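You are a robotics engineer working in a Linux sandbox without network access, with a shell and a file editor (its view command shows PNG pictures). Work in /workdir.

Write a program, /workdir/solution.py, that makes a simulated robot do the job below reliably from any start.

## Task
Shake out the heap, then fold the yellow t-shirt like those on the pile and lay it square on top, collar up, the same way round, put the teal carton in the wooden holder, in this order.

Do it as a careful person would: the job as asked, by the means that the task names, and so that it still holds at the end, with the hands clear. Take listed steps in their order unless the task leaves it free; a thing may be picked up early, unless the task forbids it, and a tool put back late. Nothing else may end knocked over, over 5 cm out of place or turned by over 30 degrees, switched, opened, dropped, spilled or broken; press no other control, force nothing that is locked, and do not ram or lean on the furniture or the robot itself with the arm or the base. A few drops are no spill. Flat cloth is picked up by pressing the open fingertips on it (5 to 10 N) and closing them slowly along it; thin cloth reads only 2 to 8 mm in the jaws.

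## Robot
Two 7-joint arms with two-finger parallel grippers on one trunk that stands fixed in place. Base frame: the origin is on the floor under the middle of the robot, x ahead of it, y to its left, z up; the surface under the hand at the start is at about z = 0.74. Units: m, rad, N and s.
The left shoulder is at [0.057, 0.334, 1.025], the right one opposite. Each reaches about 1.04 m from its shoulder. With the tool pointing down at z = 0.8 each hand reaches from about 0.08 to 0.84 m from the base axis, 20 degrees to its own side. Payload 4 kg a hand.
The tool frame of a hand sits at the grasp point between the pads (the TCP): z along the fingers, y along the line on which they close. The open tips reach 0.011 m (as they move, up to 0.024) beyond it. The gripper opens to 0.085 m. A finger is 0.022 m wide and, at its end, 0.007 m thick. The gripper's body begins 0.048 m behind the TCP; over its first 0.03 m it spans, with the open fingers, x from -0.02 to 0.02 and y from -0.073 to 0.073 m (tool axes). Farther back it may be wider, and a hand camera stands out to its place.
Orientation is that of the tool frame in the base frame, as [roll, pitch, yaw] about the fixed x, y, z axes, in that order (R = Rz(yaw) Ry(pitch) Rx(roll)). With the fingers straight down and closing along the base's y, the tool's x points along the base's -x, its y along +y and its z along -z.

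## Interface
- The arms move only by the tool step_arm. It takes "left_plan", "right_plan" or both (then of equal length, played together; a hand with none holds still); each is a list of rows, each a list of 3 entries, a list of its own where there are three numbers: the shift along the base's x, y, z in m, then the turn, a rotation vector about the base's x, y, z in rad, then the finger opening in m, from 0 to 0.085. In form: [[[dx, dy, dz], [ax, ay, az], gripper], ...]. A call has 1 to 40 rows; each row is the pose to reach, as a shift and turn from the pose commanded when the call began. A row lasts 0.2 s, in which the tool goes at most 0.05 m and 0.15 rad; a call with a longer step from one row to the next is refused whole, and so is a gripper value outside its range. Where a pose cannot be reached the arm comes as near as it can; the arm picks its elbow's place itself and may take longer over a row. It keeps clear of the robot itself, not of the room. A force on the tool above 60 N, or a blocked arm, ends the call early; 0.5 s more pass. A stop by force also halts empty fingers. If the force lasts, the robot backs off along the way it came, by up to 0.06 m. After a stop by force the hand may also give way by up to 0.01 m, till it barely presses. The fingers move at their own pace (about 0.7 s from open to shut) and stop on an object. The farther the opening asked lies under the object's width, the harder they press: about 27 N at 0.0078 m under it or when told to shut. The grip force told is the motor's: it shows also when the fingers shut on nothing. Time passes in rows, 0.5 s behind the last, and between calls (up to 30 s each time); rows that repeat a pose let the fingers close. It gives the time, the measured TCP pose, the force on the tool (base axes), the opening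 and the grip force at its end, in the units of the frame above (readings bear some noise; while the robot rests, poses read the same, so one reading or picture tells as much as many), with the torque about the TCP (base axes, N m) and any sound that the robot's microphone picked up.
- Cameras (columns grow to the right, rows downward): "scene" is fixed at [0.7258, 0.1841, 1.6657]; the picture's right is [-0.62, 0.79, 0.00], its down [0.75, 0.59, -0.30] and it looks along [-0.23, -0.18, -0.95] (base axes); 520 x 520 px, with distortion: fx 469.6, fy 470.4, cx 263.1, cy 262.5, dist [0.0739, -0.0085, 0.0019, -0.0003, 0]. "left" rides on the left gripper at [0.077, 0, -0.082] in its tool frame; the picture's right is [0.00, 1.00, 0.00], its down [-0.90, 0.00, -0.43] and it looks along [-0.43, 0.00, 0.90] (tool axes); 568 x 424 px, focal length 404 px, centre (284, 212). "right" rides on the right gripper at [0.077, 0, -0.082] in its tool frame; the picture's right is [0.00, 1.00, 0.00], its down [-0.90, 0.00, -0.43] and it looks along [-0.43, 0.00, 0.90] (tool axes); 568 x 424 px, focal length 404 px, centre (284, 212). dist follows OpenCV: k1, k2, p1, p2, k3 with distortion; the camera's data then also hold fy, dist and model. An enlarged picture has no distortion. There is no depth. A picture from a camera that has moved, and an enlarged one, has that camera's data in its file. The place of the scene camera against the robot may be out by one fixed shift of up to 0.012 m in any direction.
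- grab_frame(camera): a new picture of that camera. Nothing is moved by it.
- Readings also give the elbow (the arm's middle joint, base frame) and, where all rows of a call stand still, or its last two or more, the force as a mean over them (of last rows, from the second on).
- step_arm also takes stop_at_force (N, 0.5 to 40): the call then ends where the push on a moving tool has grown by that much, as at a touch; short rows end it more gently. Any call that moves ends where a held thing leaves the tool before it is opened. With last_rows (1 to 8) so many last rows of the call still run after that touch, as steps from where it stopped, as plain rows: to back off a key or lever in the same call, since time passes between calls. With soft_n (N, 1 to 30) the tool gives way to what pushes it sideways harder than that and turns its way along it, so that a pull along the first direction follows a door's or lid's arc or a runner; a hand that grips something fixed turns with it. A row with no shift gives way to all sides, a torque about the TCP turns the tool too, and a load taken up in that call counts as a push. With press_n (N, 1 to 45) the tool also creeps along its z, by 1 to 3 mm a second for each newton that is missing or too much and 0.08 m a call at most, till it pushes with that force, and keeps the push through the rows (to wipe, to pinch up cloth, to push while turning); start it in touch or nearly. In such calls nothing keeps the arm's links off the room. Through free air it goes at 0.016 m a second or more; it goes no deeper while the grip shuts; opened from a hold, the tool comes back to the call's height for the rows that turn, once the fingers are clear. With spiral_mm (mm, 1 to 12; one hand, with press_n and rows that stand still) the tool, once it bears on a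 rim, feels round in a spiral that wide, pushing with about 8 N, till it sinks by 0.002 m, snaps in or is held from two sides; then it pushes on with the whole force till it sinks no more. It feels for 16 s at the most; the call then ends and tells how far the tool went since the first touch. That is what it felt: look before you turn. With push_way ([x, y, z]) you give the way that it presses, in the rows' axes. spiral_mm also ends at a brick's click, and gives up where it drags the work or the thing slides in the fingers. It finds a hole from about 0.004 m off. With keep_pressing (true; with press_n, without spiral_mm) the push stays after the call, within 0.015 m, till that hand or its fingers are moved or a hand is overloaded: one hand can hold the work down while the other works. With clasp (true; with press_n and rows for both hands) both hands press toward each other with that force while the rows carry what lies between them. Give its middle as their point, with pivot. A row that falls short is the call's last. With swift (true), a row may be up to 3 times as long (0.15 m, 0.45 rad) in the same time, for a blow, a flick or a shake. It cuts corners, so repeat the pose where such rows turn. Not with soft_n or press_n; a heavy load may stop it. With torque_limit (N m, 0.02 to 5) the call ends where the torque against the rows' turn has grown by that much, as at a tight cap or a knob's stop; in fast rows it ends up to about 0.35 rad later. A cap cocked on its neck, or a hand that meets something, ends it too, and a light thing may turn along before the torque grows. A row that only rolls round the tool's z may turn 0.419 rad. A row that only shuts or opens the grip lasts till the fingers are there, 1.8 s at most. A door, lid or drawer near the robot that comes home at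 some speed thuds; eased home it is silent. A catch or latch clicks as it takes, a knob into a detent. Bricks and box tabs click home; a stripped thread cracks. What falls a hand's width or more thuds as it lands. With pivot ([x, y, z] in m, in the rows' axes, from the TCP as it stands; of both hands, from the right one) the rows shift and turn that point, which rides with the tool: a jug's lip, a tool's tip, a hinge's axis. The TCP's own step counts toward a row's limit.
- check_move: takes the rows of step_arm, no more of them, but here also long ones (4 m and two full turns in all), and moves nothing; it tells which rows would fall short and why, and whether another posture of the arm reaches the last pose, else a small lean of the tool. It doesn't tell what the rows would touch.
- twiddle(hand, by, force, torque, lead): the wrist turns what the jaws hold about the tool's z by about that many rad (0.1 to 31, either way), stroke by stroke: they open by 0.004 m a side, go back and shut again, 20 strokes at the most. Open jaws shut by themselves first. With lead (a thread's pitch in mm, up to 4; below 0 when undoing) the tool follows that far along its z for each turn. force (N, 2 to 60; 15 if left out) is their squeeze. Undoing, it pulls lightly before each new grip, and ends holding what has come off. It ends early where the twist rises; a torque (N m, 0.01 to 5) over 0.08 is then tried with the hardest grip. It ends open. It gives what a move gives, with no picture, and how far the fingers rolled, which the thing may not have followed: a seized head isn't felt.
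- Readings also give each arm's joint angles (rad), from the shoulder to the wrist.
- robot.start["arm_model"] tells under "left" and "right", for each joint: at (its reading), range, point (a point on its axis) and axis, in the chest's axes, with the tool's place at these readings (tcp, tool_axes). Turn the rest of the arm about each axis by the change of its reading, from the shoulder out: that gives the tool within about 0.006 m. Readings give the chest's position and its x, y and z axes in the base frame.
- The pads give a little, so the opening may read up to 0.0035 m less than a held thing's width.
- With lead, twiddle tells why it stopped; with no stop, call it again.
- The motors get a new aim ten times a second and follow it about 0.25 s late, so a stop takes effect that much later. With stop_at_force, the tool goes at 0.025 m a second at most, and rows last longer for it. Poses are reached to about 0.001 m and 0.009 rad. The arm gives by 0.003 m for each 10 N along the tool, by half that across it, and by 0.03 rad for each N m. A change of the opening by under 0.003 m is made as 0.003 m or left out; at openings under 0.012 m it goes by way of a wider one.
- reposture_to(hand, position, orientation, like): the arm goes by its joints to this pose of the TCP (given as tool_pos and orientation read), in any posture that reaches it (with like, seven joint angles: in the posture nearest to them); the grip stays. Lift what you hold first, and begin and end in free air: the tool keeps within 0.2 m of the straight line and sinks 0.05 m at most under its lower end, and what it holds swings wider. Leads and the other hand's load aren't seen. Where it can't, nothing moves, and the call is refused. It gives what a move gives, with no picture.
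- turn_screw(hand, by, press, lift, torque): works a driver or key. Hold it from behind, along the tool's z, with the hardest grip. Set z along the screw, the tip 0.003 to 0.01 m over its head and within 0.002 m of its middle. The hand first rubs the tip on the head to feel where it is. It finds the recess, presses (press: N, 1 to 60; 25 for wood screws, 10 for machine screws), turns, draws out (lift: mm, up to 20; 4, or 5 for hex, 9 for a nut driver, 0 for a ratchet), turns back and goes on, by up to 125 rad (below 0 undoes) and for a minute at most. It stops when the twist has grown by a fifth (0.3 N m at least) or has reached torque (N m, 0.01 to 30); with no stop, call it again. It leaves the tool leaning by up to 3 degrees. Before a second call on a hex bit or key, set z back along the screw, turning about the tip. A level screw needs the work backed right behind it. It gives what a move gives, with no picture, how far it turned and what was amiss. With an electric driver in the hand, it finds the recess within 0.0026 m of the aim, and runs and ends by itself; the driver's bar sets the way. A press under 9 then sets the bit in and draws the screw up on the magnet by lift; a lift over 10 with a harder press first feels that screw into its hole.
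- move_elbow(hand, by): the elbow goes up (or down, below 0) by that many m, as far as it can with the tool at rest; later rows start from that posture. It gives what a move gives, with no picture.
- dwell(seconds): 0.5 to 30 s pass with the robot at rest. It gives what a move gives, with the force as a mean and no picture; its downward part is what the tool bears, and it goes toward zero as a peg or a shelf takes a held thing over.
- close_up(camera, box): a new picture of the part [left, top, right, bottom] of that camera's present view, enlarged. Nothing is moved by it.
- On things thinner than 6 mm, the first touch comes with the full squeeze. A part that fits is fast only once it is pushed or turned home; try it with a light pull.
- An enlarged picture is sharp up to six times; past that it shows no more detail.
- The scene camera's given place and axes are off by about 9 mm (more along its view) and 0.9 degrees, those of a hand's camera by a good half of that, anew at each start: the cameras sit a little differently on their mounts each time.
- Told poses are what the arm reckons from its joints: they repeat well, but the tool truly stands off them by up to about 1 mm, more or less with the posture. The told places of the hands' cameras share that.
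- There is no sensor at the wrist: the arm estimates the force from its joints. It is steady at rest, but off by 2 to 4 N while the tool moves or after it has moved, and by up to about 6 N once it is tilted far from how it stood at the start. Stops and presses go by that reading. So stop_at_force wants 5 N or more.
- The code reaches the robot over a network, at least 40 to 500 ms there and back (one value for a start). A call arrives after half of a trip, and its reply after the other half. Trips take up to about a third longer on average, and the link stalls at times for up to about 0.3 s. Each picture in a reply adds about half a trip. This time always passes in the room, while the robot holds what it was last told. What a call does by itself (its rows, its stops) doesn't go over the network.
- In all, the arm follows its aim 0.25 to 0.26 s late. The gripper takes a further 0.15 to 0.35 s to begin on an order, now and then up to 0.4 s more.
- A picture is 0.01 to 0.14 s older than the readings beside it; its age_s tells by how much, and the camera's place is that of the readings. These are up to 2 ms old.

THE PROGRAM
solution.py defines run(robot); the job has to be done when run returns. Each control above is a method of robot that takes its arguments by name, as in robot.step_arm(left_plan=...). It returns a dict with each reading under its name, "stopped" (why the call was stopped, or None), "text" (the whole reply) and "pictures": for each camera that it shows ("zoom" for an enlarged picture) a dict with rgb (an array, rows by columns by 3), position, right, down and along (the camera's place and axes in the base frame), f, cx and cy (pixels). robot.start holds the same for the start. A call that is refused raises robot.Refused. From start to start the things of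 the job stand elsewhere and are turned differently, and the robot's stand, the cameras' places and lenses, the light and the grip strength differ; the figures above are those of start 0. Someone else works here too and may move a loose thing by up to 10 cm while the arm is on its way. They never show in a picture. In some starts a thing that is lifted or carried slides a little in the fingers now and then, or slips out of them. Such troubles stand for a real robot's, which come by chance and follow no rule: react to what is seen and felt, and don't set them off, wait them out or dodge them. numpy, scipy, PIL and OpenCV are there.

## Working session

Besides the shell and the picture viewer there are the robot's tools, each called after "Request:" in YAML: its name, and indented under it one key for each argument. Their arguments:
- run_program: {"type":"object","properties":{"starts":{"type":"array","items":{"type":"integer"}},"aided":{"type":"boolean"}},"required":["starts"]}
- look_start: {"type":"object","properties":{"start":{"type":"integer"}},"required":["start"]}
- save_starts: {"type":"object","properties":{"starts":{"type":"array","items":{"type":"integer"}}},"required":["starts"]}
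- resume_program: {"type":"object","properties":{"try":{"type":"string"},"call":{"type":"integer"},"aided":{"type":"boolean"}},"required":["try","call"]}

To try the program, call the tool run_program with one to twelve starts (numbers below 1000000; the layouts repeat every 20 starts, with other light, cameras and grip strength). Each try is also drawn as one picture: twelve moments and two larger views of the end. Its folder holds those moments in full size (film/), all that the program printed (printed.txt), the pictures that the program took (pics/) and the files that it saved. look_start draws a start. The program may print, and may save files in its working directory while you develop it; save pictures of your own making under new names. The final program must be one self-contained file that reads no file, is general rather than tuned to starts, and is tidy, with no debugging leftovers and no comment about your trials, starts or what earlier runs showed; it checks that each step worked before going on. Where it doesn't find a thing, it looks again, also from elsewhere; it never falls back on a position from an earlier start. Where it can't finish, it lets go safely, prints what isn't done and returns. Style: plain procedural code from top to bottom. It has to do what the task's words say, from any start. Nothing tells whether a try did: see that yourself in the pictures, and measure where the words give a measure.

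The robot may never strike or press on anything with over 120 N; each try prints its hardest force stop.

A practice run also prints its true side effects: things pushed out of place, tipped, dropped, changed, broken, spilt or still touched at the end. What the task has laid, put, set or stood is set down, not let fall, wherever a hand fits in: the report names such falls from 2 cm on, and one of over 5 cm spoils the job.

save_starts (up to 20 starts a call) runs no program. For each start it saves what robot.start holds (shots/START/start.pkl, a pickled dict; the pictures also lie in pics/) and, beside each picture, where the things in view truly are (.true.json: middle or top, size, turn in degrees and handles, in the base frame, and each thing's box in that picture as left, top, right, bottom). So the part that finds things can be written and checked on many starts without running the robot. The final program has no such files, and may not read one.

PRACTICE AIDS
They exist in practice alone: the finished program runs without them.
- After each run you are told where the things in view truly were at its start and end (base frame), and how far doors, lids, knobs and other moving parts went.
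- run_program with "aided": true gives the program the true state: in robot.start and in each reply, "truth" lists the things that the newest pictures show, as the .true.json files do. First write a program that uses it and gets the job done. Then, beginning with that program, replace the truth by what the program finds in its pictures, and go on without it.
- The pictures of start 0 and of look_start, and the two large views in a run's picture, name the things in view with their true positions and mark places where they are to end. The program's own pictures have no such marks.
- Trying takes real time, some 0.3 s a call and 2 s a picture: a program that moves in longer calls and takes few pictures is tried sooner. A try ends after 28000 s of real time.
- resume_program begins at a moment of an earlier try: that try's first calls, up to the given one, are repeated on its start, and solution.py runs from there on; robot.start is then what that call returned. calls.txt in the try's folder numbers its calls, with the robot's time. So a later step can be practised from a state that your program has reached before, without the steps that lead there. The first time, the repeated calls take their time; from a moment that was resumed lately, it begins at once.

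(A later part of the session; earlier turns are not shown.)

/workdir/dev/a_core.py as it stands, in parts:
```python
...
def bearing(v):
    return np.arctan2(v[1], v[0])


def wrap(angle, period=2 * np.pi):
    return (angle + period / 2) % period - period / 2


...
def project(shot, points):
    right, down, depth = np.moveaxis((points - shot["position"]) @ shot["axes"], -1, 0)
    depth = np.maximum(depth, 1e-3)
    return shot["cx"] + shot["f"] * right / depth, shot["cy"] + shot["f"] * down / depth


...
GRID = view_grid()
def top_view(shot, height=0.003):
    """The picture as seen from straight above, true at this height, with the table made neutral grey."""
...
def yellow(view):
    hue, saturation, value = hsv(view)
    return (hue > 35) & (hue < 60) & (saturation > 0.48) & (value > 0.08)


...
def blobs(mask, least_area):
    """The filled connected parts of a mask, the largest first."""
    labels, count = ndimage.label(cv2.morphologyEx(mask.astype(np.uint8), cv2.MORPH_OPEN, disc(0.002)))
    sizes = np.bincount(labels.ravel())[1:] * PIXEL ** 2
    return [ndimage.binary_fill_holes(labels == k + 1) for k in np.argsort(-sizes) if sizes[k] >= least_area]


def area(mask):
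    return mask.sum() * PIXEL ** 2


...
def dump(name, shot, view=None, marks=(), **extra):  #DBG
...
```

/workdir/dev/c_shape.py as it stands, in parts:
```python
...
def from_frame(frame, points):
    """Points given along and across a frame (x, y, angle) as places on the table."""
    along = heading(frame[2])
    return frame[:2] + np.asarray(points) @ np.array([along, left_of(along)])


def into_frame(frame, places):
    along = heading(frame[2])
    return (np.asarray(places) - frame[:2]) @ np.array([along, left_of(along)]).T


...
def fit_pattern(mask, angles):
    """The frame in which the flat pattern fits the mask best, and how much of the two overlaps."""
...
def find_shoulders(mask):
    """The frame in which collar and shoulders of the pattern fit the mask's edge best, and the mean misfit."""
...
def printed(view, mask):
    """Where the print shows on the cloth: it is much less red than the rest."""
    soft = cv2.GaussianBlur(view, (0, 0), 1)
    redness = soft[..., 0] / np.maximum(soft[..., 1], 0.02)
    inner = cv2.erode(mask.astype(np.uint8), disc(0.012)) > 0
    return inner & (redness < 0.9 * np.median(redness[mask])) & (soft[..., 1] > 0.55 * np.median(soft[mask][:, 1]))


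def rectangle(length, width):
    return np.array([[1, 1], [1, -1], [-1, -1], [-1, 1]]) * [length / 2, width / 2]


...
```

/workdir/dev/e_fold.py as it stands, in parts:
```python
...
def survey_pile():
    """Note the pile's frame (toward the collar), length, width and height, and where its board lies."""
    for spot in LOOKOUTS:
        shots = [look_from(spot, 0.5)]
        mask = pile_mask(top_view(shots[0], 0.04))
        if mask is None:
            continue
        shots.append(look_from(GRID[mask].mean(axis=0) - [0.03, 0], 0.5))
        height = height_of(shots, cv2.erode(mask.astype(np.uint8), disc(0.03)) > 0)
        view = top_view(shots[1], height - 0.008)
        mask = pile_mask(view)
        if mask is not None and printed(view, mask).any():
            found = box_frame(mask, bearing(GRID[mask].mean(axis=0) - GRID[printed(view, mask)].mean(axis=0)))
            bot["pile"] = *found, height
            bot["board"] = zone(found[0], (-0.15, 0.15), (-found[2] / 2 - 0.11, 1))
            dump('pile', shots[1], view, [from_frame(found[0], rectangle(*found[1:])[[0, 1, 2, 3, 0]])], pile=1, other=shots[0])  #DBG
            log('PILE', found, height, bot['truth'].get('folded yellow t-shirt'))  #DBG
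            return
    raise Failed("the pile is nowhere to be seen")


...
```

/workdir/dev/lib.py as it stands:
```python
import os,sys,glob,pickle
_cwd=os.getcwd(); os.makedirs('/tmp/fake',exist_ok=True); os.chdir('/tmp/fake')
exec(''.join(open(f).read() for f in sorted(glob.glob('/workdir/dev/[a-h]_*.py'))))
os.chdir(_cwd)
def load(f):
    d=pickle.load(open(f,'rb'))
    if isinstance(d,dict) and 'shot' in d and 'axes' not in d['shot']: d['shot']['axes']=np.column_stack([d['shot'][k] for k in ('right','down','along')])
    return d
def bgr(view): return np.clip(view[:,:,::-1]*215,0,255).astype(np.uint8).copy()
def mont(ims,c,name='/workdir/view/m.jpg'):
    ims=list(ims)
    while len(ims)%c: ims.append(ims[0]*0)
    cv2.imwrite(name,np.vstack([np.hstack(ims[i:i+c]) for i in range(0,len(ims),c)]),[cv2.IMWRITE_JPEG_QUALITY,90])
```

```bash
cd /workdir; cat > dev/states.py <<'E'
exec(open('/workdir/dev/lib.py').read())
out=[]
for f in sorted(glob.glob(f'/workdir/runs/{sys.argv[1]}_start*/*.pkl')):
    if not any(k in f for k in ('lay_','flat')): continue
    d=load(f); t=d['truth'].get('yellow t-shirt')
    view=top_view(d['shot']); m=blobs(yellow(view)&(GRID[...,1]<0.27),0.004)[0]
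    frame,ov=fit_pattern(m,np.arange(8)*np.pi/4); col,mis=find_shoulders(m)
    out.append(dict(name=f.split('start')[1][:-4],mask=m,frame=frame,ov=ov,col=col,mis=mis,pr=area(printed(view,m)),t=t,im=bgr(view)))
pickle.dump(out,open(f'/tmp/states{sys.argv[1]}.pkl','wb'))
E
time python3 dev/states.py 030; python3 - <<'E'
exec(open('/workdir/dev/lib.py').read())
S=pickle.load(open('/tmp/states030.pkl','rb'))
for s in sorted(S,key=lambda s:s['ov']):
    t=s['t']; c=np.array(t['own_corners'])[:,:2]; n=np.array(t['neck'])[:2]
    ang=bearing(n-c[:2].mean(0)); ch=np.sign(np.cross(np.append(c[1]-c[0],0),np.append(n-c[:2].mean(0),0))[2])
    if 0.6<s['ov']<0.87: print(s['name'][:14].ljust(14),'ov%.2f'%s['ov'],'da%5.2f'%wrap(s['frame'][2]-ang),'dn%.2f'%np.linalg.norm(s['frame'][:2]-n),'| m%.1f'%(s['mis']*1000),'dn%.2f'%np.linalg.norm(s['col'][:2]-n),'| pr%.0f'%(s['pr']*1e4),int(ch))
print([ (s['name'][:6],round(s['mis']*1000,1), round(np.linalg.norm(s['col'][:2]-np.array(s['t']['neck'])[:2]),2)) for s in S if s['ov']<=0.6 and s['mis']<0.0055])
E
```

```text
11/13_lay_hull ov0.60 da 1.72 dn0.11 | m5.2 dn0.21 | pr0 1
9/04_lay_hull  ov0.61 da-2.13 dn0.28 | m7.2 dn0.09 | pr0 1
1/06_lay_wrong ov0.62 da-1.04 dn0.10 | m4.3 dn0.01 | pr0 -1
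0/11_lay_hull  ov0.62 da 0.32 dn0.10 | m5.8 dn0.33 | pr11 1
6/04_lay_hull  ov0.63 da 0.82 dn0.35 | m6.5 dn0.13 | pr0 1
3/04_lay_hull  ov0.63 da 0.20 dn0.19 | m4.9 dn0.11 | pr0 1
8/04_lay_hull  ov0.63 da-0.07 dn0.07 | m7.2 dn0.10 | pr0 1
0/19_lay_wrong ov0.63 da-0.22 dn0.21 | m3.6 dn0.01 | pr25 1
7/06_lay_hull  ov0.64 da 2.25 dn0.33 | m4.9 dn0.11 | pr0 -1
0/04_lay_hull  ov0.65 da 0.21 dn0.24 | m5.8 dn0.24 | pr20 1
10/12_lay_wron ov0.66 da 0.28 dn0.02 | m4.1 dn0.02 | pr0 -1
6/09_lay_hull  ov0.68 da-0.31 dn0.01 | m5.3 dn0.07 | pr22 1
8/08_lay_hull  ov0.69 da-0.14 dn0.08 | m6.1 dn0.11 | pr0 -1
6/10_lay_sh    ov0.70 da-0.13 dn0.01 | m3.8 dn0.01 | pr23 1
2/06_lay_wrong ov0.74 da-0.36 dn0.02 | m2.1 dn0.01 | pr0 -1
11/18_lay_hull ov0.74 da 0.21 dn0.06 | m2.6 dn0.01 | pr14 1
12/15_lay_hull ov0.74 da 2.45 dn0.40 | m5.1 dn0.12 | pr24 1
10/09_lay_hull ov0.75 da-0.06 dn0.05 | m6.0 dn0.02 | pr0 -1
5/09_lay_hull  ov0.75 da 0.04 dn0.15 | m6.4 dn0.30 | pr22 1
9/10_lay_sh    ov0.76 da 0.18 dn0.01 | m2.7 dn0.01 | pr25 1
12/14_lay_side ov0.77 da-0.13 dn0.07 | m4.0 dn0.01 | pr26 1
0/09_lay_side  ov0.77 da 0.01 dn0.13 | m6.5 dn0.29 | pr0 -1
10/10_lay_hull ov0.77 da-0.05 dn0.05 | m6.1 dn0.42 | pr0 -1
7/05_lay_side  ov0.77 da-0.22 dn0.01 | m4.0 dn0.01 | pr0 -1
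0/13_lay_side  ov0.78 da 0.01 dn0.04 | m4.7 dn0.02 | pr0 -1
12/12_lay_side ov0.78 da-0.09 dn0.06 | m3.7 dn0.02 | pr28 1
12/13_lay_side ov0.79 da-0.08 dn0.06 | m4.4 dn0.02 | pr28 1
0/14_lay_sh    ov0.79 da 0.01 dn0.04 | m2.8 dn0.01 | pr0 -1
8/16_lay_hull  ov0.80 da-0.00 dn0.14 | m6.7 dn0.31 | pr0 -1
9/13_lay_hull  ov0.80 da 0.03 dn0.13 | m6.3 dn0.32 | pr0 -1
8/14_lay_hull  ov0.80 da 0.01 dn0.15 | m6.7 dn0.30 | pr0 -1
1/11_lay_hull  ov0.80 da 0.05 dn0.13 | m6.7 dn0.32 | pr7 1
11/08_lay_hull ov0.80 da-0.11 dn0.02 | m2.3 dn0.01 | pr0 -1
0/06_lay_sh    ov0.80 da-0.16 dn0.02 | m4.1 dn0.01 | pr0 -1
1/09_lay_hull  ov0.81 da 0.02 dn0.14 | m6.5 dn0.31 | pr17 1
9/11_lay_hull  ov0.81 da 0.07 dn0.06 | m6.7 dn0.36 | pr0 -1
12/11_lay_side ov0.81 da-0.09 dn0.06 | m3.8 dn0.02 | pr27 1
0/05_lay_side  ov0.81 da-0.14 dn0.05 | m2.9 dn0.01 | pr0 -1
1/07_lay_hull  ov0.82 da 0.08 dn0.12 | m6.7 dn0.34 | pr15 1
8/12_lay_hull  ov0.82 da 0.01 dn0.11 | m6.5 dn0.34 | pr0 -1
8/10_lay_hull  ov0.82 da-0.03 dn0.10 | m6.4 dn0.35 | pr0 -1
3/06_lay_hull  ov0.82 da 0.07 dn0.13 | m6.7 dn0.32 | pr16 1
8/18_lay_hull  ov0.82 da-0.00 dn0.12 | m6.7 dn0.33 | pr0 -1
12/10_lay_side ov0.83 da-0.11 dn0.05 | m3.3 dn0.02 | pr28 1
7/18_lay_side  ov0.83 da-0.11 dn0.02 | m3.2 dn0.01 | pr23 1
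7/15_lay_side  ov0.84 da-0.08 dn0.03 | m3.9 dn0.01 | pr27 1
11/19_lay_hull ov0.84 da 0.06 dn0.02 | m2.8 dn0.01 | pr0 -1
3/08_lay_hull  ov0.84 da 0.03 dn0.12 | m6.6 dn0.32 | pr11 1
1/12_lay_hull  ov0.85 da-0.02 dn0.01 | m5.8 dn0.09 | pr0 -1
1/13_lay_wrong ov0.85 da-0.02 dn0.01 | m3.5 dn0.01 | pr0 -1
7/07_lay_side  ov0.85 da 0.10 dn0.02 | m3.1 dn0.01 | pr26 1
11/20_lay_hull ov0.86 da 0.13 dn0.03 | m3.0 dn0.01 | pr19 1
9/12_lay_sh    ov0.86 da-0.02 dn0.02 | m3.0 dn0.02 | pr26 1
3/21_lay_wrong ov0.86 da 0.04 dn0.05 | m2.6 dn0.01 | pr20 1
12/09_lay_side ov0.86 da-0.07 dn0.04 | m2.7 dn0.02 | pr28 1
0/17_lay_hull  ov0.86 da 0.04 dn0.03 | m3.0 dn0.02 | pr0 -1
7/16_lay_side  ov0.86 da-0.07 dn0.02 | m3.4 dn0.01 | pr26 1
11/05_lay_sh   ov0.87 da-0.05 dn0.03 | m2.9 dn0.01 | pr0 -1
[('0/08_l', np.float64(2.5), np.float64(0.01)), ('0/16_l', np.float64(4.9), np.float64(0.12)), ('0/18_l', np.float64(4.6), np.float64(0.02)), ('1/05_l', np.float64(4.9), np.float64(0.13)), ('10/05_', np.float64(5.5), np.float64(0.02)), ('11/10_', np.float64(1.5), np.float64(0.01)), ('11/11_', np.float64(2.3), np.float64(0.01)), ('11/12_', np.float64(4.9), np.float64(0.1)), ('12/19_', np.float64(5.3), np.float64(0.12)), ('5/03_l', np.float64(4.8), np.float64(0.01)), ('5/06_l', np.float64(5.1), np.float64(0.17)), ('5/08_l', np.float64(3.9), np.float64(0.02))]
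real	0m36.475s
user	0m35.798s
sys	0m1.051s
```

```bash
cd /workdir; cat > dev/done.py <<'E'
exec(open('/workdir/dev/lib.py').read())
# true-scale views of the finished piles in the frame of the true top shirt
ims=[]
for d in sorted(glob.glob(f'/workdir/runs/{sys.argv[1]}_start*'),key=lambda s:int(s.split('start')[1])):
    fs=sorted(glob.glob(d+'/*done.pkl'))
    if not fs: continue
    p=load(sorted(glob.glob(d+'/*pile.pkl'))[0]); t=p['truth']['folded yellow t-shirt']
    D=load(fs[-1]); fr=np.array([*t['centre'][:2],np.radians(t['yaw']+90)])
    a,b=np.mgrid[0.16:-0.16:-0.0008,0.16:-0.16:-0.0008]
    P=from_frame(fr,np.dstack([a,b])); u,v=project(D['shot'],np.dstack([P,np.full(a.shape,0.805)]))
    im=cv2.remap(D['shot']['rgb'],u.astype(np.float32),v.astype(np.float32),cv2.INTER_CUBIC)[:,:,::-1].copy()
    px=lambda q:tuple(np.round((0.16-np.array(q)[::-1])/0.0008).astype(int).tolist())
    for g,c in ((0,(255,0,0)),(0.015,(0,0,255)),(-0.025,(0,160,0))):
        cv2.rectangle(im,px([0.1145+g,0.0945+g]),px([-0.1145-g,-0.0945-g]),c,1)
    s=D['truth'].get('yellow t-shirt')
    if s:
        C=into_frame(fr,np.array(s['corners'])[:,:2])
        for q in C: cv2.circle(im,px(q),3,(0,0,255),-1)
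        cv2.circle(im,px(into_frame(fr,s['neck'][:2])),3,(255,0,255),-1)
        print(d.split('start')[1],'pile err',np.round(into_frame(fr,D['frame'][0][:2]),3),round(D['frame'][0][2]-fr[2],2),np.round(D['frame'][1:],3),'x',np.round(np.sort(C[:,0]),3),'y',np.round(np.sort(C[:,1]),3),'neck',np.round(into_frame(fr,s['neck'][:2]),3),s['top_z'])
    cv2.putText(im,d.split('start')[1],(3,15),0,0.6,(0,0,255),2); ims.append(im)
mont(ims,min(4,len(ims)))
E
python3 dev/done.py 030; cp view/m.jpg view/m1.jpg; python3 dev/grid.py 030 'look' 250 8,6,5; python3 -c "
import pickle;d=pickle.load(open('/workdir/runs/030_start6/19_done.pkl','rb'));print(d['truth']['yellow t-shirt'])"
```

```text
6 pile err [0. 0.] 0.03 [0.222 0.183 0.042] x [-0.095 -0.094  0.111  0.116] y [-0.095 -0.092  0.09   0.1  ] neck [0.12  0.014] 0.827
9 pile err [-0.001  0.001] -0.01 [0.221 0.182 0.042] x [-0.092 -0.091  0.106  0.107] y [-0.087 -0.085  0.098  0.099] neck [0.114 0.011] 0.827
{'name': 'yellow t-shirt', 'centre': [0.636, 0.442, 0.803], 'corners': [[0.53, 0.359, 0.803], [0.735, 0.344, 0.802], [0.756, 0.535, 0.792], [0.545, 0.543, 0.81]], 'top_z': 0.827, 'own_corners': [[0.691, 0.469, 0.799], [0.671, 0.4, 0.808], [0.701, 0.468, 0.797], [0.677, 0.419, 0.8]], 'lies_open': 0.3, 'neck': [0.753, 0.448, 0.781]}
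```

View /workdir/view/m1.jpg

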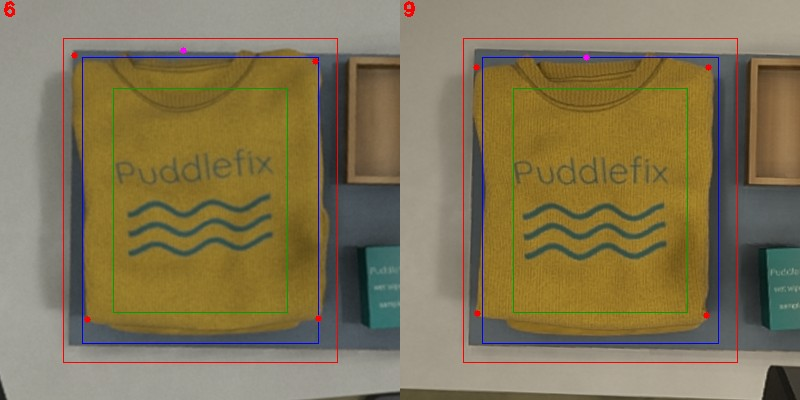

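View /workdir/view/m.jpg

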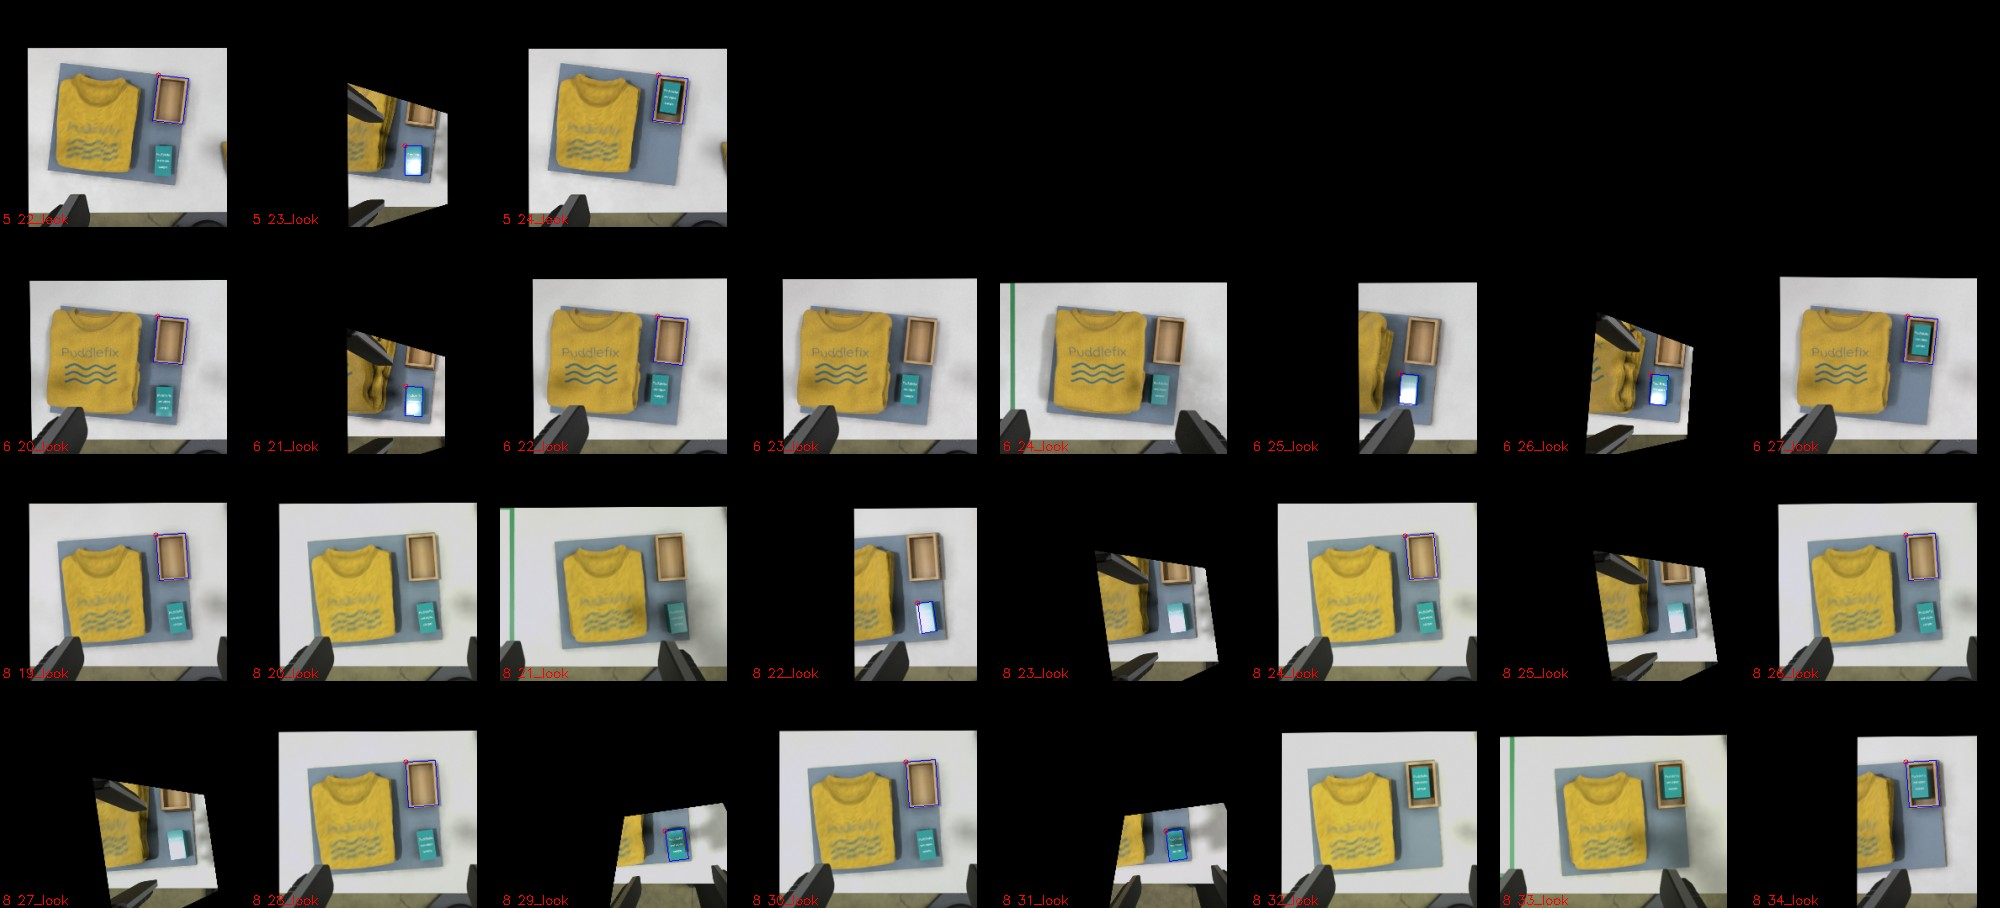

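```bash
cd /workdir; awk '/DUMP 17_side/,/COLLAR/' runs/030_start6/log.txt | grep -v rows | cut -c1-150 | grep -B2 -e MISSED -e COLLAR; grep -B2 MISSED runs/030_start{2,10,11,12}/log.txt | cut -c1-150; python3 dev/grid.py 030 'flat|flip|pull|hem$|hem.png|[0-9]_side|folded' 330 6,9
```

```text
  l t=624.4 w50 [0.529 0.024 0.768] e0.001 r0.01 0.0 [1.9, 1.0, 7.1] [0.8, 0.9, 0.4, 1.4, -0.4, 0.9, -1.8] 
  r t=624.4 w50 [ 0.528 -0.106  0.769] e0.002 r0.01 0.0044 [-0.3, 1.2, 6.9] [0.7, 0.9, 0.6, 1.7, -0.7, 0.8, -1.5] 
MISSED
--
  l t=644.8 w62 [0.531 0.025 0.768] e0.001 r0.01 0.0 [2.2, 1.4, 7.0] [0.8, 0.9, 0.3, 1.4, -0.3, 0.8, -1.8] 
  r t=644.8 w62 [ 0.534 -0.104  0.768] e0.001 r0.01 0.0077 [0.0, 0.2, 7.0] [0.7, 0.9, 0.5, 1.6, -0.7, 0.8, -1.5] 
MISSED
--
  l t=665.3 w59 [0.536 0.024 0.768] e0.001 r0.01 0.0035 [1.6, 1.5, 6.6] [0.7, 0.9, 0.3, 1.4, -0.3, 0.9, -1.8] 
  r t=665.3 w59 [ 0.543 -0.105  0.768] e0.001 r0.01 0.0048 [-0.5, 1.4, 6.9] [0.7, 0.9, 0.5, 1.6, -0.6, 0.8, -1.5] 
COLLAR [ 0.57540479 -0.04668164 -0.06983378] -0.03624511896034144 0.36153559120425566 0.2678113022641546 [0.0035, 0.0048]
runs/030_start2/log.txt-  rows 2 gap 0.155
runs/030_start2/log.txt-  r t=46.3 w32 [0.576 0.073 0.769] e0.002 r0.01 0.0 [-0.4, -2.0, 5.3] [0.5, 1.1, -0.3, 0.9, 0.3, 1.1, 0.9] 
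runs/030_start2/log.txt:MISSED
--
runs/030_start10/log.txt-  l t=81.4 w20 [ 0.607 -0.111  0.768] e0.002 r0.00 0.0 [-0.6, 3.0, 7.3] [0.7, 1.1, -0.1, 1.0, 0.1, 0.9, -0.1] 
runs/030_start10/log.txt-  r t=81.4 w20 [ 0.804 -0.256  0.767] e0.002 r0.01 0.0032 [-1.6, -1.5, 6.9] [0.0, 1.3, -0.5, 0.6, 0.7, 1.2, 2.1] 
runs/030_start10/log.txt:MISSED
--
runs/030_start10/log.txt-  l t=97.2 w17 [ 0.604 -0.119  0.768] e0.001 r0.01 0.0 [-1.2, 1.5, 6.4] [0.7, 1.1, -0.1, 1.0, 0.1, 0.9, -0.1] 
runs/030_start10/log.txt-  r t=97.2 w17 [ 0.805 -0.253  0.767] e0.001 r0.01 0.0035 [-1.9, -1.2, 5.8] [0.1, 1.3, -0.4, 0.6, 0.6, 1.2, 2.2] 
runs/030_start10/log.txt:MISSED
--
runs/030_start11/log.txt-  l t=386.3 w24 [0.815 0.062 0.767] e0.002 r0.01 0.0024 [-3.9, 0.0, 6.5] [0.0, 1.4, -0.7, 0.5, 0.1, 1.0, 1.2] 
runs/030_start11/log.txt-  r t=386.3 w24 [ 0.61  -0.145  0.77 ] e0.004 r0.01 0.0 [-1.7, 0.0, 6.5] [0.3, 0.9, -0.1, 1.3, 0.1, 0.9, -0.1] 
runs/030_start11/log.txt:MISSED
--
runs/030_start12/log.txt-  l t=74.7 w60 [ 0.6   -0.099  0.767] e0.001 r0.01 0.0 [-0.6, -0.9, 6.9] [0.7, 1.2, -0.0, 0.7, 0.0, 1.2, 0.1] 
runs/030_start12/log.txt-  r t=74.7 w60 [ 0.82  -0.235  0.769] e0.002 r0.01 0.0024 [-1.4, 0.7, 6.7] [0.2, 1.3, 0.6, 0.6, -0.8, 1.2, -1.9] 
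runs/030_start12/log.txt:MISSED
```

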